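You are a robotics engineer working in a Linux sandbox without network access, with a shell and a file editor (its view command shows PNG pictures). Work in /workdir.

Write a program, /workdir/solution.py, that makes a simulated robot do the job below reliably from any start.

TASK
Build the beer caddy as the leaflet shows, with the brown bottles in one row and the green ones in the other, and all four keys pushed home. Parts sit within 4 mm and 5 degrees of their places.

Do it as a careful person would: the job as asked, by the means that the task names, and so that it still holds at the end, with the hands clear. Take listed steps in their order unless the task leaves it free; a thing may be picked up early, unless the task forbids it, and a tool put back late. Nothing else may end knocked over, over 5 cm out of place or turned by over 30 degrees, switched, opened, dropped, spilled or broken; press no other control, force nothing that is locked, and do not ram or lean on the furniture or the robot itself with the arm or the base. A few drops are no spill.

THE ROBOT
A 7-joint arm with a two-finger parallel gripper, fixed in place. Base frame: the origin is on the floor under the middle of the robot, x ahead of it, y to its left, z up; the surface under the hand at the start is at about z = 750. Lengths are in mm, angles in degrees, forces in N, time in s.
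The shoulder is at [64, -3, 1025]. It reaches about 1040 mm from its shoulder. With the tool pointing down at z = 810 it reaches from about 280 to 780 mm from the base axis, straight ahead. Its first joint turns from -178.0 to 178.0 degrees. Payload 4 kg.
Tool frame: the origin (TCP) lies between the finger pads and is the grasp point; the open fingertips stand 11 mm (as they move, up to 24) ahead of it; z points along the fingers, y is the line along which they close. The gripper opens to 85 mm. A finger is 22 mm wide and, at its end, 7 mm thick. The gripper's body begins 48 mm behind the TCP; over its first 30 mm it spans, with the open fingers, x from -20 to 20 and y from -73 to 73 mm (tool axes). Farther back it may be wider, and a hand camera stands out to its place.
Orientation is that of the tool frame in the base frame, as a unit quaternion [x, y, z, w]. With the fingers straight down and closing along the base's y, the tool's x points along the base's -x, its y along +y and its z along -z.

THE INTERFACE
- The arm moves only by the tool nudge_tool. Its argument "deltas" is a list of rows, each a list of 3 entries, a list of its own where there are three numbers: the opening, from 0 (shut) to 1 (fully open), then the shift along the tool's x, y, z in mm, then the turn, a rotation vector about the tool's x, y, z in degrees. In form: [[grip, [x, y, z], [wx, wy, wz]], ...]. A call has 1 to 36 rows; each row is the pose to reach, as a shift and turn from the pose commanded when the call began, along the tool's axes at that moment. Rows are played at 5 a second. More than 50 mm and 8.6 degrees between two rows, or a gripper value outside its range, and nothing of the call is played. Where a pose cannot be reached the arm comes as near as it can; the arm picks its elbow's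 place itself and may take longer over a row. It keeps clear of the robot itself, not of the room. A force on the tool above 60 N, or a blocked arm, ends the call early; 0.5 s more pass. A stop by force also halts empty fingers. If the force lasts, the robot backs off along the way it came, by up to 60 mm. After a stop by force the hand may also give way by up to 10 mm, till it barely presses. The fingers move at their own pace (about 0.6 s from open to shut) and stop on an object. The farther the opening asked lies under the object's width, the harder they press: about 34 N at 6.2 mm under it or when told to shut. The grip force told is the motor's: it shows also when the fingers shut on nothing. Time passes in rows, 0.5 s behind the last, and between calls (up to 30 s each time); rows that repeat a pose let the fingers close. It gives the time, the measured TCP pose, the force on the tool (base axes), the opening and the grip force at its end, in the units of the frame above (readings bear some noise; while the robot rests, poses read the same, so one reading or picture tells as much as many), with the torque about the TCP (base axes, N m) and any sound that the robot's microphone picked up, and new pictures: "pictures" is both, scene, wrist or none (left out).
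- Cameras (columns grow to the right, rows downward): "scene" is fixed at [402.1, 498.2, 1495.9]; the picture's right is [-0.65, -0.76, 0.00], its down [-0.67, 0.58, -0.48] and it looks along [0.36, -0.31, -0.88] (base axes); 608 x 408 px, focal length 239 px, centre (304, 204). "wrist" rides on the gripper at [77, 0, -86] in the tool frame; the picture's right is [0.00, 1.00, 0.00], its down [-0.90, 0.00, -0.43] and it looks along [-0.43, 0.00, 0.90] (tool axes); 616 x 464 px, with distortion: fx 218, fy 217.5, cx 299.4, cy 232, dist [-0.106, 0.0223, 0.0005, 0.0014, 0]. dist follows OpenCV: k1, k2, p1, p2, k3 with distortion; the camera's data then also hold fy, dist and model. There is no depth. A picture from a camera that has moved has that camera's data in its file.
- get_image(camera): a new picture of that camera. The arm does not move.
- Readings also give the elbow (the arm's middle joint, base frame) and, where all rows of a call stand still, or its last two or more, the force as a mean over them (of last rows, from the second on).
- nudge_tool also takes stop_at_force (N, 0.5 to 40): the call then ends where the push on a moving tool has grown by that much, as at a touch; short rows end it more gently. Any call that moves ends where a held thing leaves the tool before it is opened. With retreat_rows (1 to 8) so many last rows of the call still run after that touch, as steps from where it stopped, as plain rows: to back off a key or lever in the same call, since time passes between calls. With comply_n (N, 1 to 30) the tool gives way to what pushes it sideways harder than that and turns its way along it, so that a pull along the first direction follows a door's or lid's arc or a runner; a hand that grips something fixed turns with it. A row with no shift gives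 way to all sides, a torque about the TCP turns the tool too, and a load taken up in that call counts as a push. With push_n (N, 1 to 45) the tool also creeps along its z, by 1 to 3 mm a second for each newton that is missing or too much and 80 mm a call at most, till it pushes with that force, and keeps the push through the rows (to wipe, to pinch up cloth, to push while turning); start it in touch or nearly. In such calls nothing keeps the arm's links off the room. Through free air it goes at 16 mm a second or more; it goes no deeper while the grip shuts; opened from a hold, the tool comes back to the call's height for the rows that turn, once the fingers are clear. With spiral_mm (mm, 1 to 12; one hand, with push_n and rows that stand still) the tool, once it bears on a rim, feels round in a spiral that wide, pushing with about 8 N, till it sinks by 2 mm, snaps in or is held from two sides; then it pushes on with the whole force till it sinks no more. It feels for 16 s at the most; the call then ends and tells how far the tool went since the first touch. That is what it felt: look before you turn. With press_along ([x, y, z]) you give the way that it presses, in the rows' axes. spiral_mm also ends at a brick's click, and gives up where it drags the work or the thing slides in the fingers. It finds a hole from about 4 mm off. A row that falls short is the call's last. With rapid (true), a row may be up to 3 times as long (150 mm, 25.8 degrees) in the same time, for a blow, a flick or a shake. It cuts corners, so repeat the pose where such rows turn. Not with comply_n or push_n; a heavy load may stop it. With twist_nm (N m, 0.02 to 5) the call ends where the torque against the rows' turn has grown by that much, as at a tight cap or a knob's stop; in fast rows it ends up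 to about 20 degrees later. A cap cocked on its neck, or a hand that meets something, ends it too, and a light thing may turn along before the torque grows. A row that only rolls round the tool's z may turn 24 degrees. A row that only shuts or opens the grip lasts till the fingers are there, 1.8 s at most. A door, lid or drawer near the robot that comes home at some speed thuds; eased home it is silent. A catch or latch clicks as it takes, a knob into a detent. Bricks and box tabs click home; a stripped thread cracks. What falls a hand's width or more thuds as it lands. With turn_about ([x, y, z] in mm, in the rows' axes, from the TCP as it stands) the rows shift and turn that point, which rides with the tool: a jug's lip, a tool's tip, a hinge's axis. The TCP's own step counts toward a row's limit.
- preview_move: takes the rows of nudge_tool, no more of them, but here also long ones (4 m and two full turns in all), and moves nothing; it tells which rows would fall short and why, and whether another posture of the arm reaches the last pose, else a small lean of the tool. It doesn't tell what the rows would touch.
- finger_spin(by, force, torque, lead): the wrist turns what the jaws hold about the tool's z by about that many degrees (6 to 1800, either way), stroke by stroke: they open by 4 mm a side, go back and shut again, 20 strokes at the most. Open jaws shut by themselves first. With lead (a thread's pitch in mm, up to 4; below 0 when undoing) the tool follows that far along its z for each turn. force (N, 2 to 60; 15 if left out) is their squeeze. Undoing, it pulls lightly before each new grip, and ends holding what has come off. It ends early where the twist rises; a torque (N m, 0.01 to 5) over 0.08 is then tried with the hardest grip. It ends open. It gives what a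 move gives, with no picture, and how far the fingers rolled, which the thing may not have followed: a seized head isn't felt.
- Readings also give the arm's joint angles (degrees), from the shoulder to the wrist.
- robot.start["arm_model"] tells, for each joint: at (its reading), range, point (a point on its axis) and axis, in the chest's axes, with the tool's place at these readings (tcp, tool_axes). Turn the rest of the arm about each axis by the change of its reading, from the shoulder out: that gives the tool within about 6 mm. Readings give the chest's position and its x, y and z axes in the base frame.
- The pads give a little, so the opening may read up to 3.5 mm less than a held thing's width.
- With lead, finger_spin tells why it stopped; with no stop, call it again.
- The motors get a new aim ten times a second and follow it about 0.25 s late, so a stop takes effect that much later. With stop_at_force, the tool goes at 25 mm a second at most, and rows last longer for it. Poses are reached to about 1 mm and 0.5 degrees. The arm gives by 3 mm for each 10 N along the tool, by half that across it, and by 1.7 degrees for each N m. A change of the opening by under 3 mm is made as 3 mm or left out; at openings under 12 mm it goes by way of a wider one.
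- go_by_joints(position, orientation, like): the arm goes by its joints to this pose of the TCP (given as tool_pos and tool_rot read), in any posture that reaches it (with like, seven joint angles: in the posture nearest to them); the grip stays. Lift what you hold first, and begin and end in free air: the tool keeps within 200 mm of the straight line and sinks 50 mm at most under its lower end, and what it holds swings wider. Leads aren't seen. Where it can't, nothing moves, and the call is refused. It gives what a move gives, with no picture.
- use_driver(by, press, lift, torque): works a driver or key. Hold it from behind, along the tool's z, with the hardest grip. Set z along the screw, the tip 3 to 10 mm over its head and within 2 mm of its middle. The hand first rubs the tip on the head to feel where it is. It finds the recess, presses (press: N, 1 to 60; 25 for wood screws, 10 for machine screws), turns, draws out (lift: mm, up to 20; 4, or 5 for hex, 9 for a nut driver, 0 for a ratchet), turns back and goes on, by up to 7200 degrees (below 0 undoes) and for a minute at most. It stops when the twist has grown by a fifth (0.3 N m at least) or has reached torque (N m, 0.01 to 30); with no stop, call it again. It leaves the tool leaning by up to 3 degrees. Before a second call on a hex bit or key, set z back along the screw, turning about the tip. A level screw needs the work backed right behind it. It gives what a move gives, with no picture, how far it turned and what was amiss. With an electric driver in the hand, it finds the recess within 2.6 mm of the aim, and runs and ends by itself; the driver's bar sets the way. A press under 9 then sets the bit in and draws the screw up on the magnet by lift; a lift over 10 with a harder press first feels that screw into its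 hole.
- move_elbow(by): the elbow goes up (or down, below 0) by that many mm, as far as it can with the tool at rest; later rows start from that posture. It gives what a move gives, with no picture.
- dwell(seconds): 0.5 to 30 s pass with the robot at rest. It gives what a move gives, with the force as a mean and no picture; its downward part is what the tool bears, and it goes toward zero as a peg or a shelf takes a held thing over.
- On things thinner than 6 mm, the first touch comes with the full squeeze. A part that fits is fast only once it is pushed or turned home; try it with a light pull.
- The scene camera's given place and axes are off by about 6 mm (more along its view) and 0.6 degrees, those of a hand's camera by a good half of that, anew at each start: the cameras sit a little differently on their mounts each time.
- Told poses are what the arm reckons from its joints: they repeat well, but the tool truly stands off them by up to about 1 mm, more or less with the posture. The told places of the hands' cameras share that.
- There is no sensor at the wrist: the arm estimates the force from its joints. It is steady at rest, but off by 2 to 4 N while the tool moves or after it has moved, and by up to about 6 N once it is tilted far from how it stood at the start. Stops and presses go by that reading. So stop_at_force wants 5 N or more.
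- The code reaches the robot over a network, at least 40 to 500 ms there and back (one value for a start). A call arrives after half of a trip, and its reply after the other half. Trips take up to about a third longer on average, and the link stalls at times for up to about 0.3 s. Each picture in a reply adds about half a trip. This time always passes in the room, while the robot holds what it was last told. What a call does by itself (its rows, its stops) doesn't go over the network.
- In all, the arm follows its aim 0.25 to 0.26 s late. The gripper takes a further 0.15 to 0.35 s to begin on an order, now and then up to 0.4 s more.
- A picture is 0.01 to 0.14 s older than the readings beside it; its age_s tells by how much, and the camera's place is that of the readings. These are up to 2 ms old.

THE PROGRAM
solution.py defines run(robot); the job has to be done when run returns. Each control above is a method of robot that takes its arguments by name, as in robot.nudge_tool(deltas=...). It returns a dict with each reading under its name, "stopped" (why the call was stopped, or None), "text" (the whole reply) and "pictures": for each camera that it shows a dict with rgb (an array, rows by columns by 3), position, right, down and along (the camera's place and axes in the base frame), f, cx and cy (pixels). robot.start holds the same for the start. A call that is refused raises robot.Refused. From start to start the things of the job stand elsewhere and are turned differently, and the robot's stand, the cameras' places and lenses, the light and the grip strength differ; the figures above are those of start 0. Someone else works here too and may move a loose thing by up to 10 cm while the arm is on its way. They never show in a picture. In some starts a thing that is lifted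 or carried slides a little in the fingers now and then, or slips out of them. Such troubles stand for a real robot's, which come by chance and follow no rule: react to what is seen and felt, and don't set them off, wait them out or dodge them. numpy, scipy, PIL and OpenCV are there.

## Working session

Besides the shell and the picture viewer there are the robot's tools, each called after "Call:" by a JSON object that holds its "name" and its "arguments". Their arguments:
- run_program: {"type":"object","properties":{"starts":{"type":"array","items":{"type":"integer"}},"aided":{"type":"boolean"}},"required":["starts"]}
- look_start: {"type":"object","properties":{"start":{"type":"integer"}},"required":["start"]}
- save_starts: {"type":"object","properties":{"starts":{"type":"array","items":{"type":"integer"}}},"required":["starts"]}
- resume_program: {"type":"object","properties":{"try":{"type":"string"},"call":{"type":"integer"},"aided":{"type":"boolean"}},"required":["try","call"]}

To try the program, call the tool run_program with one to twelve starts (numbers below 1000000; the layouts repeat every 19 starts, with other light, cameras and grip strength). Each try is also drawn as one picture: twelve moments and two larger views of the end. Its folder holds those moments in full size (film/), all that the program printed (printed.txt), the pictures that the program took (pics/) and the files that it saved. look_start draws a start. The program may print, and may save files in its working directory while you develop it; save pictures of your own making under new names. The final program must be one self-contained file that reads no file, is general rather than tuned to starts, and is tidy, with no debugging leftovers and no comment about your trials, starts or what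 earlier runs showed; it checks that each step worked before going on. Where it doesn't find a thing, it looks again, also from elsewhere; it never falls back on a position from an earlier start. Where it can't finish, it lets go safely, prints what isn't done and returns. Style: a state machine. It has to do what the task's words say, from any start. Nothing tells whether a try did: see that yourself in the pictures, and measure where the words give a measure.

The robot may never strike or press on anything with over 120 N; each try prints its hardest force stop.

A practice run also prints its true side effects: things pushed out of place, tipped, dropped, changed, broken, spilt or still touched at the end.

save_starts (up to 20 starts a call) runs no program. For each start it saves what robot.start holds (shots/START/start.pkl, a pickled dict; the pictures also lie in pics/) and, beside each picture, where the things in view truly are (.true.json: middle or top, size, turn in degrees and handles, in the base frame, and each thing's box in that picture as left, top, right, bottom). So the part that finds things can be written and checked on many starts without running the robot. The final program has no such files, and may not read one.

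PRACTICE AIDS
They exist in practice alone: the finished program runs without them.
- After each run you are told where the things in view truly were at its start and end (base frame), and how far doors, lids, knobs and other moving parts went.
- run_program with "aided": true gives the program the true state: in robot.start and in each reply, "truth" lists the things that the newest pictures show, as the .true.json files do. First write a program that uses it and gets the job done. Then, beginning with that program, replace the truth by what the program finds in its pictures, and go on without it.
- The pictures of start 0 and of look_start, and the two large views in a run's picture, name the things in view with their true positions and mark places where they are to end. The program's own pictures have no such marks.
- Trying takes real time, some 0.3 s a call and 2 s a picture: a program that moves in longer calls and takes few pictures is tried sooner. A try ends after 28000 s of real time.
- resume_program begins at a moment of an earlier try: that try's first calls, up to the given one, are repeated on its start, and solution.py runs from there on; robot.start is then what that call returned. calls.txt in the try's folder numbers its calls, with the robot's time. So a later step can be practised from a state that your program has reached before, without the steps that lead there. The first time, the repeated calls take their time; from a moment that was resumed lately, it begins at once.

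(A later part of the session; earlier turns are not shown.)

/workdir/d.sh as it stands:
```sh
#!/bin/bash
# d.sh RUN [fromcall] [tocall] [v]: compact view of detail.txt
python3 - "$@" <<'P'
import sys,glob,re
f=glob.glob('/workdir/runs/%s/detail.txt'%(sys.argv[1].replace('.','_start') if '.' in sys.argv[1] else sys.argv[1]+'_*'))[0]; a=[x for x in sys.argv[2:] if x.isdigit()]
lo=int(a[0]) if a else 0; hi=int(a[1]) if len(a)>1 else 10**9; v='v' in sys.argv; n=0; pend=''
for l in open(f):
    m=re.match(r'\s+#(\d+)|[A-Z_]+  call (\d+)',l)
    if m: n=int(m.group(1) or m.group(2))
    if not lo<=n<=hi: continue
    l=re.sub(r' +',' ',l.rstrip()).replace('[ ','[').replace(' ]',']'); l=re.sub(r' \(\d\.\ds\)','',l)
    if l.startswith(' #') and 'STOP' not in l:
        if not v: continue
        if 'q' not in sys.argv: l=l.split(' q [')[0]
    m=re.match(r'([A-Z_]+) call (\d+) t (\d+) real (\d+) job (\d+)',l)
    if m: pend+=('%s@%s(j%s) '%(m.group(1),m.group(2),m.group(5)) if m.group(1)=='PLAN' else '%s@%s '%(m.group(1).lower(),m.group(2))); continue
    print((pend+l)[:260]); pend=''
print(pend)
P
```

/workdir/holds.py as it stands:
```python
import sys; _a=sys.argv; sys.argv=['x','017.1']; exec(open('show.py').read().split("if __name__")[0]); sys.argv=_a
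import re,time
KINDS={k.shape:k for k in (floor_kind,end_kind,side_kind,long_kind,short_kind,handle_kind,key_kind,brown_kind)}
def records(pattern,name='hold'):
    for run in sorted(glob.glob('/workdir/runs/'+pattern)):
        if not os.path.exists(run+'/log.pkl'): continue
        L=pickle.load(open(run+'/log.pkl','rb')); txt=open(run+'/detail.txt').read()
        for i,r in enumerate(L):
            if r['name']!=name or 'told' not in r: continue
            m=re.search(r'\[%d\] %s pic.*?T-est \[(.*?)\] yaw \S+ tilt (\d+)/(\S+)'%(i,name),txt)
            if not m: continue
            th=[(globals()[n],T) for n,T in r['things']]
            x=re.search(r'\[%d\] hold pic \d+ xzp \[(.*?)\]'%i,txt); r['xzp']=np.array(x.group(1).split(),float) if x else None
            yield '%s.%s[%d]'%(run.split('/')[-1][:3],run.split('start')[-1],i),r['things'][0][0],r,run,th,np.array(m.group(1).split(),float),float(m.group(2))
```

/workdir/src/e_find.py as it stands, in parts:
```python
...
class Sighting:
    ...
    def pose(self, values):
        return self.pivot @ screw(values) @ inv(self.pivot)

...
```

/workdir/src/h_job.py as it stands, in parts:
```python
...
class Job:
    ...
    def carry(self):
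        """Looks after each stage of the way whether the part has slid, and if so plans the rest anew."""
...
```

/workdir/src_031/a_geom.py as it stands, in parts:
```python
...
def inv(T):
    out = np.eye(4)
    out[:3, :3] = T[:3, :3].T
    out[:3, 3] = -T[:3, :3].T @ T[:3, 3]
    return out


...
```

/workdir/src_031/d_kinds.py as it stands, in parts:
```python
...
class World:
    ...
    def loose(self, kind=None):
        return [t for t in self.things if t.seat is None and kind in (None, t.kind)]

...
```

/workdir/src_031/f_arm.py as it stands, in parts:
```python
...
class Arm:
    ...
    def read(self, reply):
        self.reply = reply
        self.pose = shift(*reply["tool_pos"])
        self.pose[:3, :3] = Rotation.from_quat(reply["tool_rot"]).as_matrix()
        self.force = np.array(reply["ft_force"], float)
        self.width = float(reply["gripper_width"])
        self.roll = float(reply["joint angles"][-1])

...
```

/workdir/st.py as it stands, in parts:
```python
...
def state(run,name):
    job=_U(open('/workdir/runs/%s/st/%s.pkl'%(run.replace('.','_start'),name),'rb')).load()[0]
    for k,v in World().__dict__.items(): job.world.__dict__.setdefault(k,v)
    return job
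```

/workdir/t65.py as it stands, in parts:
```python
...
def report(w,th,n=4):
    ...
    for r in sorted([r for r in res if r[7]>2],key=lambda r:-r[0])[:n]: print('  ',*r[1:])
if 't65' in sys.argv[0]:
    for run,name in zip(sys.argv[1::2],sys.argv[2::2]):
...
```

View /workdir/v/a.png

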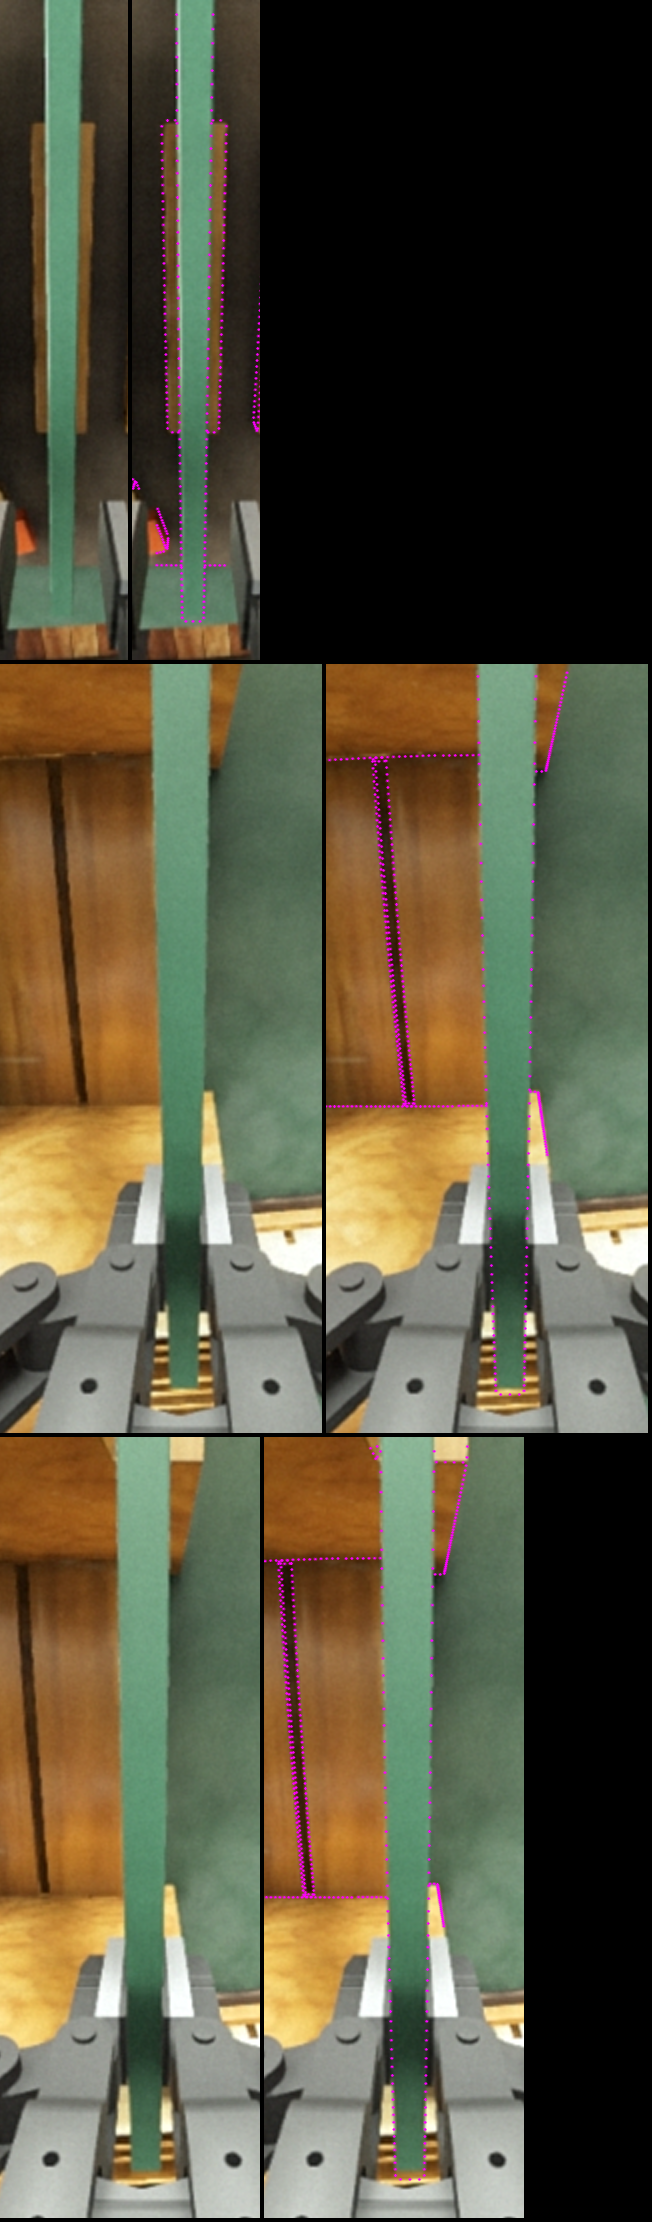

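```bash
cd /workdir && cat src/c_view.py; sed -n 280,385p src/e_find.py
```

```text
# ---------------------------------------------------------------- pictures

class Camera:
    """What all pictures of a camera share: its place on the hand, the correction of its told pose, its white balance."""

    def __init__(self):
        self.place, self.mount, self.gains = np.eye(4), np.eye(4), np.ones(3, np.float32)


class View:
    """One picture with its place, and with the hand's pose and opening at that time."""

    def __init__(self, picture, camera, tool, opening):
        self.rgb = np.asarray(picture["rgb"])[..., :3].astype(np.float32)
        u, _, vt = np.linalg.svd(np.array([picture["right"], picture["down"], picture["along"]], float).T)
        self.told = shift(*picture["position"])
        self.told[:3, :3] = u @ vt
        self.camera, self.tool, self.opening = camera, tool, int(round(opening))
        self.focal = np.array([picture["f"], picture.get("fy", picture["f"])], float)
        self.middle = np.array([picture["cx"], picture["cy"]], float)
        self.lens, self.hiding = np.array(picture.get("dist", np.zeros(5)), float), ()

    @property
    def pose(self):
        return self.told @ self.camera.mount

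    @property
    def eye(self):
        return self.pose[:3, 3]

    def pixels(self, points, pose=None):
        local = carry(inv(self.pose if pose is None else pose), points)
        depth = np.maximum(local[..., 2], 1e-3)
        x, y = local[..., 0] / depth, local[..., 1] / depth
        r2 = np.minimum(x * x + y * y, 9.0)
        k1, k2, p1, p2, k3 = self.lens
        radial = 1 + r2 * (k1 + r2 * (k2 + r2 * k3))
        bent = np.stack([x * radial + 2 * p1 * x * y + p2 * (r2 + 2 * x * x),
                         y * radial + p1 * (r2 + 2 * y * y) + 2 * p2 * x * y], -1)
        return np.clip(bent * self.focal + self.middle, -1e4, 1e4)

    def rays(self, pixels):
        matrix = np.array([[self.focal[0], 0, self.middle[0]], [0, self.focal[1], self.middle[1]], [0, 0, 1]])
        ideal = cv2.undistortPointsIter(np.asarray(pixels, float).reshape(-1, 1, 2), matrix, self.lens, None, None,
                                        (cv2.TERM_CRITERIA_COUNT, 20, 0))[:, 0]
        rays = np.c_[ideal, np.ones(len(ideal))] @ self.pose[:3, :3].T
        return rays / norm(rays)[:, None]

    def on_level(self, pixels, z):
        rays = self.rays(pixels)
        return self.eye + rays * ((z - self.eye[2]) / np.minimum(rays[:, 2], -1e-3))[:, None]

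    def frames(self, pixels, border=3):
        height, width = self.rgb.shape[:2]
        return ((pixels >= border) & (pixels <= (width - 1 - border, height - 1 - border))).all(-1)

    def around(self, solids):
        """A mask that is 0 on some convex solids, and 1 elsewhere."""
        mask = np.ones(self.rgb.shape[:2], np.uint8)
        for solid in solids:
            points = np.linspace(solid[:, None], solid, 7).reshape(-1, 3)
            points = points[(points - self.eye) @ self.pose[:3, 2] > 0.2 * norm(points - self.eye)]
            if len(points):
                cv2.fillConvexPoly(mask, cv2.convexHull(np.round(self.pixels(points)).astype(np.int32)), 0)
        return cv2.erode(mask, np.ones((4, 4)), borderValue=0).astype(np.float32)

    def unmasked(self):
        return self.around([carry(self.tool, solid) for solid in fingers(self.opening).solids + WRIST.solids[:2]])

    def grain(self):
        slope = ndimage.gaussian_filter1d(cv2.blur(self.rgb, (1, 3))[::6], 0.65, axis=1, order=1)
        return max(0.75, np.percentile(norm(slope), 30))

    def ignoring(self, bodies, hiding=(), beside=None):
        """This view with the bodies masked, as the hand is, and all that is `beside` a solid. The `hiding` bodies may
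        stand in front of what is looked for."""
        view = copy.copy(self)
        view.colours, view.hiding = self.colours, hiding
        view.unmasked = self.unmasked * self.around([carry(T, solid) for shape, T in bodies for solid in shape.solids])
        if beside is not None:
            view.unmasked *= 1 - self.around([beside])
        return view

    def colours(self):
        """For each material, how much each pixel looks like it. In a glare, orange washes out till it may be wood."""
        levels = cv2.GaussianBlur(self.rgb, (3, 3), 0.5)
        top, middle, low = levels.transpose(2, 0, 1)
        gains = self.camera.gains ** ramp(top, 250, 220)[..., None]
        red, green, blue = np.log(levels * gains + 6).transpose(2, 0, 1)
        warm, cool, light = red - green, blue - green, red - np.log(120.0)
        plain = ramp(warm, -0.16, -0.07) * ramp(warm, 0.47, 0.35)
        found = {
            "table": ramp(warm, -0.06, -0.14) * ramp(cool, -0.48, -0.38),
            "paint": ramp(warm, -0.3, -0.45) * ramp(cool, -0.48, -0.38),
            "wood": plain * ramp(light, -0.1, 0.25) * ramp(cool, -0.15, -0.32) * ramp(cool, -1.05, -0.85),
            "bright": plain * ramp(light, -0.05, 0.3) * ramp(cool, -1.05, -0.85),
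            "white": ramp(np.abs(warm), 0.16, 0.09) * ramp(cool, -0.26, -0.16) * ramp(light, -0.5, -0.15),
            "walnut": ramp(warm, 0.19, 0.29) * ramp(warm, 0.8, 0.65) * ramp(light, 0.45, 0.2) * ramp(cool, -0.55, -0.42),
            "orange": ramp(warm + 0.5 * cool, 0.08, 0.22)
            * np.maximum(ramp(light + 0.6 * warm, 0.3, 0.65), ramp(warm, 0.45, 0.65)),
            "gold": ramp(cool, -0.65, -0.9) * ramp(warm, -0.02, 0.08) * ramp(warm, 0.55, 0.43),
            "brown": ramp(warm, 0.0, 0.4) * ramp(light + 0.6 * warm, 0.65, 0.3),
            "green": ramp(warm, -0.12, -0.28) * ramp(cool, -0.3, -0.48)}
        washed_out = ramp(top, 232, 248) * ramp(top - low, 20, 40) * (0.5 + 0.5 * ramp(top - middle, 35, 70))
        found["orange"] = np.maximum(found["orange"], washed_out)
        over_table = red - np.average(green, weights=found["table"] + 1e-3)
        found["pale"] = plain * ramp(warm, 0.3, 0.2) * ramp(cool, -0.62, -0.45) * ramp(over_table, 0.15, 0.35)
        found["timber"] = ramp(warm, -0.16, -0.07) * ramp(warm, 0.6, 0.48) * ramp(over_table - 0.5 * cool, 0.45, 0.7)
        found["amber"] = np.maximum(found["brown"], found["gold"])
        found["pale ale"] = np.maximum(found["green"], 0.4 * found["white"])
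        found["shank"] = np.maximum.reduce([found["bright"] * ramp(cool, -0.05, -0.2), 0.25 * found["orange"],
                                            0.8 * ramp(warm + cool, -0.15, -0.28) * plain])
        return {name: np.round(255 * image).astype(np.uint8) for name, image in found.items()}

    def edge_slopes(self, profiles, blur):
        """Along the second axis of rows of colours: the contrast, and the slope of the light. The lens blurs the light
        itself, so that tells where an edge is. In the shade, contrast counts as much more as the grain allows."""
        contrast, slope = (blur / 0.65 * norm(ndimage.gaussian_filter1d(levels, blur, axis=1, order=1, mode="nearest"))
                           for levels in (profiles, profiles ** 2.2))
        return contrast * np.clip(90 / (profiles.mean(2) + 1), 1, max(1, 1.5 / self.grain)), slope

    def edge_maps(self):
        """How near each spot is to an upright edge of the picture, and to a level one; three times as fine across it."""
        maps = []
        for image in (self.rgb, self.rgb.transpose(1, 0, 2)):
            contrast, slope = self.edge_slopes(cv2.resize(cv2.blur(image, (1, 3)), None, fx=3, fy=1), 1.95)
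            peaks = ramp(contrast, 3, 12) * (slope >= cv2.dilate(slope, np.ones((1, 3))))
            maps.append(functools.reduce(np.maximum, (np.roll(peaks, k, 1) * 0.94 ** (k * k) for k in range(-7, 8))))
        return maps

    def on_edge(self, pixels, level):
        upright_map, level_map = self.edge_maps
        return np.where(level, sample(level_map, pixels[..., ::-1] * (3, 1) + (1, 0)),
                        sample(upright_map, pixels * (3, 1) + (1, 0)))

    def tint(self, colour, pixels):
        return sample(self.colours[colour], pixels) / np.float32(255)

    def past_palm(self, points):
        """Which points in the tool's frame lie on the near side of the palm's edge."""
        eye = carry(inv(self.tool), self.eye)
        ray, edge = points - eye, PALM_EDGE - eye
        return ray[..., 0] * edge[2] > ray[..., 2] * edge[0]

    def sees(self, points, things=()):
        """Which points are in the picture, and neither behind the hand nor behind one of the things."""
        pixels, local = self.pixels(points), carry(inv(self.tool), points)
        in_gap = (np.abs(local[:, 1]) < min(self.opening / 2 + 2, 14)) & (norm(local) < 150) & self.past_palm(local)
        seen = self.frames(pixels) & (in_gap | (sample(self.unmasked, pixels) > 0.9))
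        for shape, T in things:
            back = inv(T)
            which = np.flatnonzero(seen)
            eye, local = carry(back, self.eye), carry(back, points[which])
            ray = local - eye
            nearest = np.clip(ray @ (shape.centre - eye) / np.sum(ray * ray, 1), 0, 1)
            near = norm(eye + ray * nearest[:, None] - shape.centre) < shape.radius + 3
            if near.any():
                seen[which[near][shape.hides(eye, local[near])]] = False
        return seen


def sample(image, pixels):
    """The image at an array of pixels."""
    count = pixels.size // 2
    table = np.zeros((-(-count // 256) * 256 + 256, 2), np.float32)
    table[:count] = pixels.reshape(-1, 2)
    values = cv2.remap(image, table.reshape(-1, 256, 2), None, cv2.INTER_LINEAR, borderMode=cv2.BORDER_REPLICATE)
    return values.reshape(len(table), -1)[:count].reshape(pixels.shape[:-1] + image.shape[2:])


def balance(views):
    """Sets the camera's white balance by the table's green."""
    spots = box(np.arange(280, 900, 15), np.arange(-600, 600, 15), [TABLE])
    seen = np.vstack([sample(view.rgb, view.pixels(spots[view.sees(spots)])) for view in views]) + 6
    tints = np.log(seen / seen[:, 1:2])
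    green = (tints[:, 0] < -0.08) & (tints[:, 2] > -0.5) & (tints[:, 2] < 0.15)
    if green.mean() > 0.1:
        views[0].camera.gains = np.exp((-0.24, 0, -0.18) - np.median(tints[green], 0)).astype(np.float32)


def evidence(views, colour, points, doubt=0.05):
    """How much the points look like a material, as a mean over the views that show them."""
    total, weight = 0.0, doubt
    for view in views:
        pixels, ray = view.pixels(points), view.eye - points
        steep = np.maximum(ray[..., 2] ** 2 / np.sum(ray * ray, -1), 0.3)
        shown = sample(view.unmasked, pixels) * steep
        total, weight = total + shown * view.tint(colour, pixels), weight + shown
    return total / weight


def find_edges(view, points, ways, reach):
    """For model edge points: the nearby picture edge, the direction across it, and its contrast."""
    at = view.pixels(points)
    along = view.pixels(points + 0.5 * ways) - at
    along /= np.maximum(norm(along), 1e-9)[:, None]
    across = along[:, ::-1] * (1, -1)
    steps = np.arange(-reach - 2.0, reach + 2.01, 0.5)
    line = at[:, None] + steps[None, :, None] * across[:, None]
    profile = sum(sample(view.rgb, line + k * along[:, None]) for k in (-1.0, 0.0, 1.0)) / 3
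    contrast, slope = view.edge_slopes(profile, 1.3)
    inner = slope[:, 1:-1]
    peaks = (inner >= slope[:, :-2]) & (inner > slope[:, 2:]) & (np.abs(steps[1:-1]) <= reach)
    merit = np.sqrt(contrast[:, 1:-1]) * peaks * np.exp(-(steps[1:-1] / reach) ** 2)
    best = merit.argmax(1) + 1
    rows = np.arange(len(at))
    before, top, after = slope[rows, best - 1], slope[rows, best], slope[rows, best + 1]
    offset = steps[best] + 0.25 * np.clip((after - before) / np.maximum(2 * top - before - after, 1e-6), -1, 1)
    return at + offset[:, None] * across, across, contrast[rows, best] * (merit.max(1) > 0)


class Fit:
    """The outcome of fitting: values, how many edge points of the leading things the pictures bear out (as a share
    and as a count), that share for the other things (support), and a merit by which fits of the same things compare."""

    def __init__(self, values, borne_out, leading):
        self.values = values
        self.count = int(np.sum(borne_out & leading))
        self.share = self.count / max(leading.sum(), 1)
        self.support = (np.sum(borne_out & ~leading) + 20) / (np.sum(~leading) + 30)
        self.merit = np.sum((borne_out - 0.4) * (1 + leading))


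def fit_edges(views, layout, leeway, reaches=(6, 4, 3, 2, 2), others=(), mount=None, start=None, group=1):
    """Finds the values for which the things of layout(values, view) lie best on the pictures' edges.

    leeway is how far each value is expected to be from 0; mount(values) may give the camera's correction. The
    first `group` things are those whose agreement is counted.
    """
    leeway = np.asarray(leeway, float)
    values = np.zeros(len(leeway)) if start is None else np.array(start, float)
    borne_out = leading = np.zeros(0, bool)
    for reach in reaches:
        if mount:
            views[0].camera.mount = mount(values)
        matches = []
        for view in views:
            things = layout(values, view)
            for index, (shape, T) in enumerate(things):
                points, ways = shape.edges(carry(inv(T), view.eye))
                seen = view.sees(carry(T, points), list(things) + list(others))
                if seen.any():
                    found = find_edges(view, carry(T, points[seen]), ways[seen] @ T[:3, :3].T, reach)
                    matches.append((view, index, points[seen], *found))
        if not matches:
            break

        def misses(trial):
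            placed = {view: layout(trial, view) for view in views}
            correction = mount(trial) if mount else None
            return np.concatenate([
                np.sum((view.pixels(carry(placed[view][index][1], points),
                                    None if correction is None else view.told @ correction) - target) * across, 1)
                for view, index, points, target, across, _ in matches])

        contrast = np.concatenate([m[-1] for m in matches])
        trust = np.clip((contrast - 3.0) / 15.0, 0, 1)
        base = misses(values)
        slopes = np.array([(misses(values + 0.01 * e) - base) / 0.01 for e in np.eye(len(values))]).T
        step = np.zeros(len(values))
        for scale in np.geomspace(reach / 1.5, max(0.4, reach / 5), 5):
            weight = trust / (1 + ((base + slopes @ step) / scale) ** 2) ** 2
            normal = (slopes.T * weight) @ slopes + np.diag(1 / leeway ** 2)
            step = -np.linalg.solve(normal, slopes.T @ (weight * base) + values / leeway ** 2)
        values = values + step
        borne_out = (np.abs(base + slopes @ step) < 0.8) & (contrast > 5.0)
        leading = np.concatenate([np.full(len(m[2]), m[1] < group) for m in matches])
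    if mount:
        views[0].camera.mount = mount(values)
    return Fit(values, borne_out, leading)

def find_keys(chart, world, count, known):
    """Poses of up to `count` loose keys. The orange spots are looked at and, while keys are missing, the faint ones
    and the places where keys were."""
    offers = [(0.45, carry(pose, KEY_HEAD)) for pose in known]
    for z in TABLE + np.arange(8, 45, 9):
        pattern = [("orange", z, 1.0, circle(4, 0, 6)), ("orange", z, -1.0, circle(21, 0, 16))]
        offers += [(score, np.array([x, y, z])) for score, x, y, _ in chart.peaks(pattern, count=8, apart=18) if score > 0.35]
    found, tried = [], [carry(t.pose, KEY_HEAD) for t in world.built(key_kind)]
    for score, head in sorted(offers, key=lambda offer: -offer[0]):
        wanted = sum(merit > 1 for merit, _ in found) < count + (score > 0.55)
        if wanted and all(norm((head - other) * (1, 1, 0.4)) > 17 for other in tried):
            fit, pose = fit_key(chart.views, world, head)
            if score + fit > 0.7 and all(norm(carry(pose, KEY_HEAD) - other) > 12 for other in tried):
                found.append((score + fit - 0.25 * world.doubted(carry(pose, KEY.centre)), pose))
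            tried += [head, carry(pose, KEY_HEAD)]
    return [pose for _, pose in sorted(found, key=lambda offer: -offer[0])[:count]]


def refit(views, world, thing):
    """Fits a loose part near its last pose. The fit's `found` tells whether the part is there."""
    others = world.bodies([thing])
    resting = np.abs(thing.pose[2, :3]).max() > 0.999
    if thing.kind in BOTTLES:
        fit = refit_bottle(views, thing.kind, thing.pose, others)
    elif thing.kind is key_kind:
        leeway = level_leeway(2, 5) if resting else (1.5, 1.5, 1, 3, 3, 3)
        fit = fit_pose(views, alone(KEY), thing.pose, leeway, others, (4, 3, 2, 2))
    else:
        leeway = level_leeway(3, 1.5) if resting else (2, 2, 1, 1, 1, 1)
        fit = fit_pose(views, alone(thing.shape), thing.pose, leeway, others, (6, 4, 3, 2))
    fit.found = fit.share > (0.4 if thing.kind in BOTTLES else 0.5) and fit.count > 12
    return fit


class Sighting:
    """The edges of a held part, just where a picture shows them, in the tool's frame.

    Later pictures tell how the part has moved about the spot where the pads bear on it. Of the six `values` of that
    move, the even ones are a slide and a swivel between the pads, and the odd ones the fingers' play.
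    """

    def __init__(self, view, kind, held, width, others):
        shape, eye = BOTTLE_CLOSE_UP if kind in BOTTLES else kind.shape, carry(inv(view.tool), view.eye)
        pads = box(np.arange(-10.5, 11), (width / 2 - 0.5, 0.5 - width / 2), fingertip(width) - np.arange(0.5, 38))
        gaps = shape.distance(carry(inv(held), pads))
        self.pivot = shift(*pads[gaps < max(gaps.min(), -0.4) + 0.3].mean(0))
        self.looseness = 3 if kind in BOTTLES or width > 50 else 1
        self.values, self.downs = np.zeros(6), []
        self.note_down(view)

        points, ways = shape.edges(carry(inv(held), eye))
        points, ways = carry(held, points), ways @ held[:3, :3].T
        pixels = view.pixels(carry(view.tool, points))
        along = view.pixels(carry(view.tool, points + ways)) - pixels
        level = np.abs(along[:, 0]) > np.abs(along[:, 1])
        kept = ~shape.hides(carry(inv(held), eye), carry(inv(held), points)) & ~fingers(width + 1).hides(eye, points)
        lengthwise = kept & ~level & view.frames(pixels) & view.past_palm(points)
        every = 1 + lengthwise.sum() // 70
        kept = kept & level | lengthwise & (np.cumsum(lengthwise) % every == 0)
        weights = shape.spacing * np.where(level, 5.5 / width, 0.085 * every * norm(along))
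        self.points, ways, self.level, weights = points[kept], ways[kept], level[kept], weights[kept]

        shown = ~np.any([body.hides(carry(inv(T), view.eye), carry(inv(T) @ view.tool, self.points)) for body, T in others], 0)
        self.weights = weights * shown
        offset = self.locate(view, box(*[np.arange(-2, 2.1, 0.4)] * 2, np.arange(-1, 1.1, 0.2)),
                             lambda moves: 0.5 * norm(moves / (0.9, 0.9, 0.4)) ** 2)[0]
        self.play = self.pose(offset * (0, 1, 0, 1, 0, 1))
        points = carry(view.tool @ self.pose(offset), self.points)
        pixels, _, contrast = find_edges(view, points, ways @ view.tool[:3, :3].T, 1.5)
        shown &= view.frames(pixels) & view.past_palm(carry(inv(view.tool), points))
        clear = shown & (contrast > 7)
        points[clear] = (view.eye + view.rays(pixels) * norm(points - view.eye)[:, None])[clear]
        self.points, self.weights = carry(inv(view.tool), points), weights * np.select([clear, shown], [1, 0.4], 0.7)

    def note_down(self, view):
        self.downs.append(np.arctan2(-view.tool[2, 0], -view.tool[2, 2]))

    def pose(self, values):
        return self.pivot @ screw(values) @ inv(self.pivot)

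    def locate(self, view, moves, cost):
        """Breeds the likeliest values from a list of moves between the pads, each of which has its cost. Returns them
        with the share of the edges that the picture bears out."""
        def agreement(values, which=slice(None)):
            points = carry_all(self.pivot @ poses_from(values) @ inv(self.pivot), self.points[which])
            pixels = view.pixels(carry(view.tool, points))
            weights = self.weights[which] * (view.frames(pixels) & view.past_palm(points))
            return np.sum(weights * (view.on_edge(pixels, self.level[which]) - 0.45), 1), weights.sum(1)

        chance, jitter = np.random.default_rng(len(self.downs)), np.array([0.5, 0.7, 0.7, 0.2, 0.4, 0.3])
        first = np.zeros((len(moves), 6))
        first[:, ::2] = moves
        values = first = first[np.argsort(cost(moves) - agreement(first, self.level)[0])[:400]]
        merits = np.full(len(values), -np.inf)
        for keep, scale in ((400, 1), (200, 0.5), (100, 0.4), (40, 0.3), (1, 0.15)):
            tried = chance.choice(first if scale >= 0.5 else values, 1200)
            tried[:, 1::2] = chance.choice(values[:20], 1200)[:, 1::2]
            tried += scale * jitter * chance.standard_normal(tried.shape)
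            values = np.vstack([values, tried])
            merits = np.r_[merits, agreement(tried)[0] - cost(tried[:, ::2]) - 0.5 * norm((tried / jitter)[:, 1::2]) ** 2]
            best = np.argsort(-merits)[:keep]
            values, merits = values[best], merits[best]
        score, weight = agreement(values)
        return values[0], 0.45 + score[0] / (weight[0] + 1)
```

```bash
cd /workdir && cat > t73.py <<'E'
import glob,re,numpy as np
np.set_printoptions(precision=1,suppress=True,linewidth=200)
rows={}
for f in sorted(glob.glob('runs/02[4-9]*/detail.txt')+glob.glob('runs/03*/detail.txt')):
    L=open(f).read().split('\n')
    for i,l in enumerate(L):
        m=re.search(r'refit pic \d+ (side|end|long divider|short divider|handle) d \[([^\]]*)\] sh (\S+) n (\d+) T-est \[([^\]]*)\] yaw (\S+) tilt 0/0.0',l)
        if m:
            d=np.array(m.group(2).split(),float); t=np.array(m.group(5).split(),float)
            if len(d)!=3: continue
            h=[x for x in L[i:i+90] if ' hold pic' in x][:1]
            e=np.array(re.search(r'T-est \[([^\]]*)\]',h[0]).group(1).split(),float) if h and 'T-est' in h[0] else np.zeros(3)*np.nan
            rows.setdefault(m.group(1),[]).append((d[0],t[0],e[0],f))
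for k,v in rows.items():
    a=np.array([r[:3] for r in v]); print(k,len(a),'|d|',np.percentile(abs(a[:,0]),[50,90,99,100]),'|after|',np.percentile(abs(a[:,1]),[50,90,99,100]),'|hold|',np.nanpercentile(abs(a[:,2]),[50,90,99,100]))
    for r in v:
        if abs(r[1])>1.7 or abs(r[2])>2.0: print('    ',r)
E
python3 t73.py
```

```text
end 167 |d| [0.5 1.2 1.9 2.4] |after| [0.5 1.3 2.5 3.3] |hold| [0.6 1.4 2.6 2.8]
     (np.float64(-1.9), np.float64(3.3), np.float64(nan), 'runs/025_start31/detail.txt')
     (np.float64(-2.0), np.float64(3.0), np.float64(nan), 'runs/025_start31/detail.txt')
     (np.float64(-1.7), np.float64(2.3), np.float64(nan), 'runs/025_start31/detail.txt')
     (np.float64(-1.3), np.float64(0.6), np.float64(-2.6), 'runs/027_start40/detail.txt')
     (np.float64(-2.4), np.float64(2.0), np.float64(-2.0), 'runs/027_start40/detail.txt')
     (np.float64(0.1), np.float64(2.0), np.float64(-1.8), 'runs/027_start41/detail.txt')
     (np.float64(-1.8), np.float64(1.3), np.float64(-2.2), 'runs/028_start50/detail.txt')
     (np.float64(-0.7), np.float64(2.0), np.float64(-2.8), 'runs/032_start77/detail.txt')
     (np.float64(-0.6), np.float64(1.6), np.float64(-2.5), 'runs/033_start77/detail.txt')
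     (np.float64(-0.8), np.float64(2.2), np.float64(-2.0), 'runs/033_start77/detail.txt')
side 111 |d| [0.3 1.  3.5 4.1] |after| [0.6 1.4 3.2 4.2] |hold| [0.8 1.7 3.2 3.3]
     (np.float64(-4.1), np.float64(4.2), np.float64(-3.3), 'runs/025_start19/detail.txt')
     (np.float64(-0.0), np.float64(1.4), np.float64(-2.3), 'runs/025_start24/detail.txt')
     (np.float64(-3.5), np.float64(3.2), np.float64(-2.3), 'runs/026_start19/detail.txt')
     (np.float64(-2.8), np.float64(3.0), np.float64(-3.2), 'runs/027_start19/detail.txt')
     (np.float64(-2.7), np.float64(2.2), np.float64(-2.3), 'runs/027_start38/detail.txt')
     (np.float64(0.5), np.float64(-1.8), np.float64(1.1), 'runs/027_start39/detail.txt')
     (np.float64(-0.3), np.float64(2.1), np.float64(-1.1), 'runs/027_start41/detail.txt')
     (np.float64(0.0), np.float64(1.1), np.float64(-2.4), 'runs/027_start41/detail.txt')
     (np.float64(-3.5), np.float64(2.8), np.float64(-2.9), 'runs/033_start76/detail.txt')
     (np.float64(-1.5), np.float64(1.2), np.float64(-2.8), 'runs/033_start83/detail.txt')
long divider 48 |d| [0.5 1.  1.4 1.5] |after| [0.6 1.4 2.  2.1] |hold| [0.6 1.4 1.9 2.1]
     (np.float64(-1.5), np.float64(1.9), np.float64(-1.2), 'runs/025_start19/detail.txt')
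     (np.float64(-1.2), np.float64(1.7), np.float64(-2.1), 'runs/027_start19/detail.txt')
     (np.float64(0.2), np.float64(-2.1), np.float64(-1.1), 'runs/027_start39/detail.txt')
     (np.float64(-0.5), np.float64(1.8), np.float64(0.2), 'runs/027_start41/detail.txt')
short divider 96 |d| [0.5 1.2 2.1 2.1] |after| [0.6 1.4 2.3 2.3] |hold| [ 0.7  1.6  3.8 10.9]
     (np.float64(-0.7), np.float64(1.8), np.float64(-1.6), 'runs/025_start24/detail.txt')
     (np.float64(-0.6), np.float64(0.7), np.float64(-10.9), 'runs/026_start20/detail.txt')
     (np.float64(-1.8), np.float64(2.1), np.float64(-1.1), 'runs/027_start19/detail.txt')
     (np.float64(-2.1), np.float64(2.1), np.float64(-2.1), 'runs/027_start40/detail.txt')
     (np.float64(-2.1), np.float64(2.1), np.float64(-2.0), 'runs/027_start40/detail.txt')
     (np.float64(-0.8), np.float64(2.3), np.float64(-1.8), 'runs/027_start41/detail.txt')
     (np.float64(-0.4), np.float64(1.1), np.float64(-2.6), 'runs/033_start77/detail.txt')
     (np.float64(-1.2), np.float64(2.3), np.float64(-2.7), 'runs/033_start77/detail.txt')
handle 62 |d| [0.2 0.7 1.1 1.2] |after| [0.4 1.1 2.  2.5] |hold| [0.6 1.1 1.5 1.8]
     (np.float64(0.2), np.float64(2.5), np.float64(1.1), 'runs/026_start26/detail.txt')
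```

```bash
cd /workdir && cat st.py; ls runs/033_start76/st | sort -n | tail -8; ls runs/033_start85/st | sort -n | tail -8; ls runs/033_start82/st | sort -n | tail -18; ./d.sh 033.82 640 850 | grep -v "key pic" | cut -c1-200 | tail -40
```

```text
# offline: exec(open('st.py').read()); job=state('017.0','441_plan')
exec(open('/workdir/holds.py').read())
os.makedirs('/tmp/w',exist_ok=True); os.chdir('/tmp/w'); exec(open('/workdir/dbg.py').read().split('class _Robot')[0]+'class _Robot: pass\n'); os.chdir('/workdir')
def state(run,name):
    job=_U(open('/workdir/runs/%s/st/%s.pkl'%(run.replace('.','_start'),name),'rb')).load()[0]
    for k,v in World().__dict__.items(): job.world.__dict__.setdefault(k,v)
    return job
795_recover.pkl
812_plan.pkl
812_recover.pkl
829_plan.pkl
829_recover.pkl
846_plan.pkl
846_recover.pkl
847_finish.pkl
451_plan.pkl
451_recover.pkl
468_plan.pkl
468_recover.pkl
485_plan.pkl
491_plan.pkl
491_recover.pkl
492_finish.pkl
702_carry.pkl
706_align.pkl
707_insert.pkl
720_plan.pkl
720_recover.pkl
737_plan.pkl
752_plan.pkl
752_recover.pkl
769_plan.pkl
780_recover.pkl
797_plan.pkl
797_recover.pkl
814_plan.pkl
814_recover.pkl
831_plan.pkl
844_plan.pkl
844_recover.pkl
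845_finish.pkl
 plan None
TROUBLE no way to take a key
recover@720 rise@721 survey@721  check_panels []
 [183] stock pic 737 ['key 553,-280 t90']
 [184] seat pic 737 d [-0.4 0.1 0.1 -0. 0.1 -0.1] cad [0.1 -0.1 0.3 0. -0.8] sh 0.85 n 823 err 0.04 T-est [0.3 0.6 -0.5] yaw -0.3 tilt 0/0.1 (23.2s)
examine@737 PLAN@737(j18)  plan set down the key: key at [553.6 -280.2 761.] tilt 90 g205 -> [330. 475. 750.]
 plan set down the key: key at [553.6 -280.2 761.] tilt 90 g205 -> [330. 475. 750.]
 plan None
 plan None
PLAN@752(j18)  plan None
 plan None
TROUBLE no way to take a key
recover@752 rise@753 survey@753  check_panels []
 [191] stock pic 769 ['key 194,-309 t90'] (16.0s)
 [192] seat pic 769 d [-0.2 0.1 -0. 0.9 0.1 -0.1] cad [0.1 0. 0.1 -0. -0.6] sh 0.81 n 809 err 0.30 T-est [0.6 0.4 -0.2] yaw -0.3 tilt 0/0.9 (23.9s)
examine@769 PLAN@769(j18)  plan set down the key: key at [194.8 -309.6 761.] tilt 90 g119 -> [405. 475. 750.]
TROUBLE the key is not where it was
recover@780 rise@781 survey@781  check_panels []
 [198] stock pic 797 [] (12.8s)
 [199] seat pic 797 d [0.3 0.2 -0.1 0.1 0. -0.1] cad [0.1 -0.1 0.4 0. 0.] sh 0.80 n 766 err 0.05 T-est [0.2 0.4 -0.3] yaw -0.3 tilt 0/0.1 (21.4s)
examine@797 PLAN@797(j18)  plan None
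 plan None
TROUBLE no way to take a key
recover@797 rise@798 survey@798  check_panels []
 [202] stock pic 814 []
 [203] seat pic 814 d [-0.1 0.2 -0.1 0.6 0.1 -0.1] cad [0.2 -0. 0.4 0. -0.2] sh 0.81 n 773 err 0.20 T-est [0.3 0.4 -0.5] yaw -0.3 tilt 0/0.6 (16.1s)
examine@814 PLAN@814(j18)  plan None
 plan None
TROUBLE no way to take a key
recover@814 rise@815 survey@815  check_panels []
 [205] stock pic 831 ['key 554,-280 t90']
 [206] seat pic 831 d [-0.4 -0. -0.4 0.5 0.2 -0.1] cad [0.1 0. 0.5 0. -0.1] sh 0.82 n 1019 err 0.18 T-est [0.8 0.5 -0.2] yaw -0.3 tilt 0/0.5 (24.7s)
examine@831 PLAN@831(j18)  plan set down the key: key at [554.1 -281. 761.] tilt 90 g216 -> [388.3 489.3 761.] (36.1s)
 plan set down the key: key at [554.1 -281. 761.] tilt 90 g216 -> [388.3 489.3 761.] (37.2s)
 plan None
 plan None
PLAN@844(j18)  plan None
 plan None
TROUBLE no way to take a key
recover@844 finish@845 
```

```bash
cd /workdir && cat > t74.py <<'E'
exec(open('t65.py').read().split("if 't65'")[0])
w=state('033.76','812_plan').world; report(w,w.loose(handle_kind)[0],6); print(inv(w.tray)@w.loose(handle_kind)[0].pose)
w=state('033.85','485_plan').world; report(w,w.loose(brown_kind)[0],6)
w=state('033.82','737_plan').world; report(w,w.loose(key_kind)[0],6); print(w.floor.pose[:3,3], carry(inv(w.rack),w.loose(key_kind)[0].middle))
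E
OMP_NUM_THREADS=1 python3 t74.py; ./d.sh 033.82 737 752 | cut -c1-200; ls runs/033_start76/film; python3 - <<'E'
from PIL import Image
import glob
ims=[Image.open(sorted(glob.glob('/workdir/runs/033_start%d/film/*'%s))[-1]) for s in (76,82,85)]
print([i.size for i in ims])
E
```

```text
== handle [527.7 378.2 781.7] x [ 1.  0. -0.] z [ 0.  -0.4  0.9]
   14 22 30 lean 25 room 25 25 [-30.   0.   5.] [(4.8, 'END'), (7.8, 'TRAY')]
   3 22 38 lean 27 room 6 0 [-26.   0.   4.] [(3.4, 'TRAY'), (15.7, 'table')]
   2 22 38 lean 27 room 6 -4 [-26.   0.  -1.] [(3.1, 'TRAY'), (11.3, 'table')]
   8 22 38 lean 38 room 6 -3 [22. -0. -1.] [(-1.8, 'KEY'), (0.3, 'TRAY')]
   6 22 38 lean 34 room 21 13 [23. -0. -1.] [(-2.1, 'KEY'), (1.3, 'TRAY')]
   18 22 30 lean 25 room 22 22 [-60.   0.   5.] [(-3.1, 'TRAY'), (16.0, 'END')]
[[ 1.  -0.   0.  -0.9]
 [ 0.   0.9 -0.4  2.8]
 [-0.   0.4  0.9 16.4]
 [ 0.   0.   0.   1. ]]
== brown bottle [517.6 416.1 787.1] x [-0.1  0.  -1. ] z [ 0.7  0.7 -0. ]
   9 55 79 lean 34 room 15 15 [10.  3. 84.] [(2.7, 'BOTTLE'), (4.9, 'TRAY')]
   8 55 79 lean 23 room 31 31 [11.  3. 81.] [(2.1, 'BOTTLE'), (7.0, 'TRAY')]
   8 55 79 lean 14 room 21 21 [12. -0. 81.] [(1.0, 'BOTTLE'), (17.6, 'BOTTLE')]
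   7 55 79 lean 33 room 38 31 [10.  6. 78.] [(-1.2, 'TRAY'), (5.1, 'BOTTLE')]
   8 55 79 lean 36 room 44 44 [10.  6. 81.] [(-3.2, 'TRAY'), (0.8, 'HANDLE')]
   7 55 79 lean 48 room 25 17 [ 8.  8. 78.] [(-3.9, 'TRAY'), (-1.5, 'table')]
== key [ 553.6 -280.2  761. ] x [ 0.2 -1.   0. ] z [-1.  -0.2  0. ]
   202 14 21 lean 19 room 18 18 [ 0.  5. 26.] [(-0.5, 'RACK'), (0.2, 'END')]
   203 14 21 lean 19 room 18 18 [ 0.  5. 26.] [(-0.5, 'RACK'), (0.2, 'END')]
   204 14 21 lean 19 room 17 17 [ 0.  5. 33.] [(-0.8, 'RACK'), (1.4, 'END')]
   205 14 21 lean 19 room 17 17 [ 0.  5. 33.] [(-0.8, 'RACK'), (1.4, 'END')]
   188 14 26 lean 19 room 17 17 [ 0.  5. 40.] [(-1.0, 'RACK'), (2.0, 'END')]
   189 14 26 lean 19 room 17 17 [ 0.  5. 40.] [(-1.0, 'RACK'), (2.0, 'END')]
[ 470.6 -111.9  750. ] [52.5 78.8  3. ]
examine@737 PLAN@737(j18)  plan set down the key: key at [553.6 -280.2 761.] tilt 90 g205 -> [330. 475. 750.]
 plan set down the key: key at [553.6 -280.2 761.] tilt 90 g205 -> [330. 475. 750.]
inspect@737  [185] key pic 744 score 0.56 at [553.6 -280.2 757.] z [-100. 0. 0.] T-est [-3. 0.7 0.7] yaw -8.6 tilt 87/90.0
 [186] key pic 752 score 0.59 at [553.9 -281.7 760.5] z [-93. 35. 6.] T-est [0.2 -0.9 0.7] yaw 0.6 tilt 87/86.6
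 plan None
 plan None
PLAN@752(j18)  plan None
 plan None
TROUBLE no way to take a key
recover@752 
00_0s.png
01_80s.png
02_129s.png
03_214s.png
04_351s.png
05_521s.png
06_817s.png
07_1086s.png
08_1357s.png
09_1681s.png
10_1968s.png
11_2368s.png
[(640, 400), (640, 400), (640, 400)]
```

```bash
cd /workdir && OMP_NUM_THREADS=1 python3 show.py 033.85 121 s=2 c=2 pad=60 && cp v/a.png v/b.png && OMP_NUM_THREADS=1 python3 show.py 033.82 185 186 s=3 c=3 pad=70
```

```text
(no output)
```

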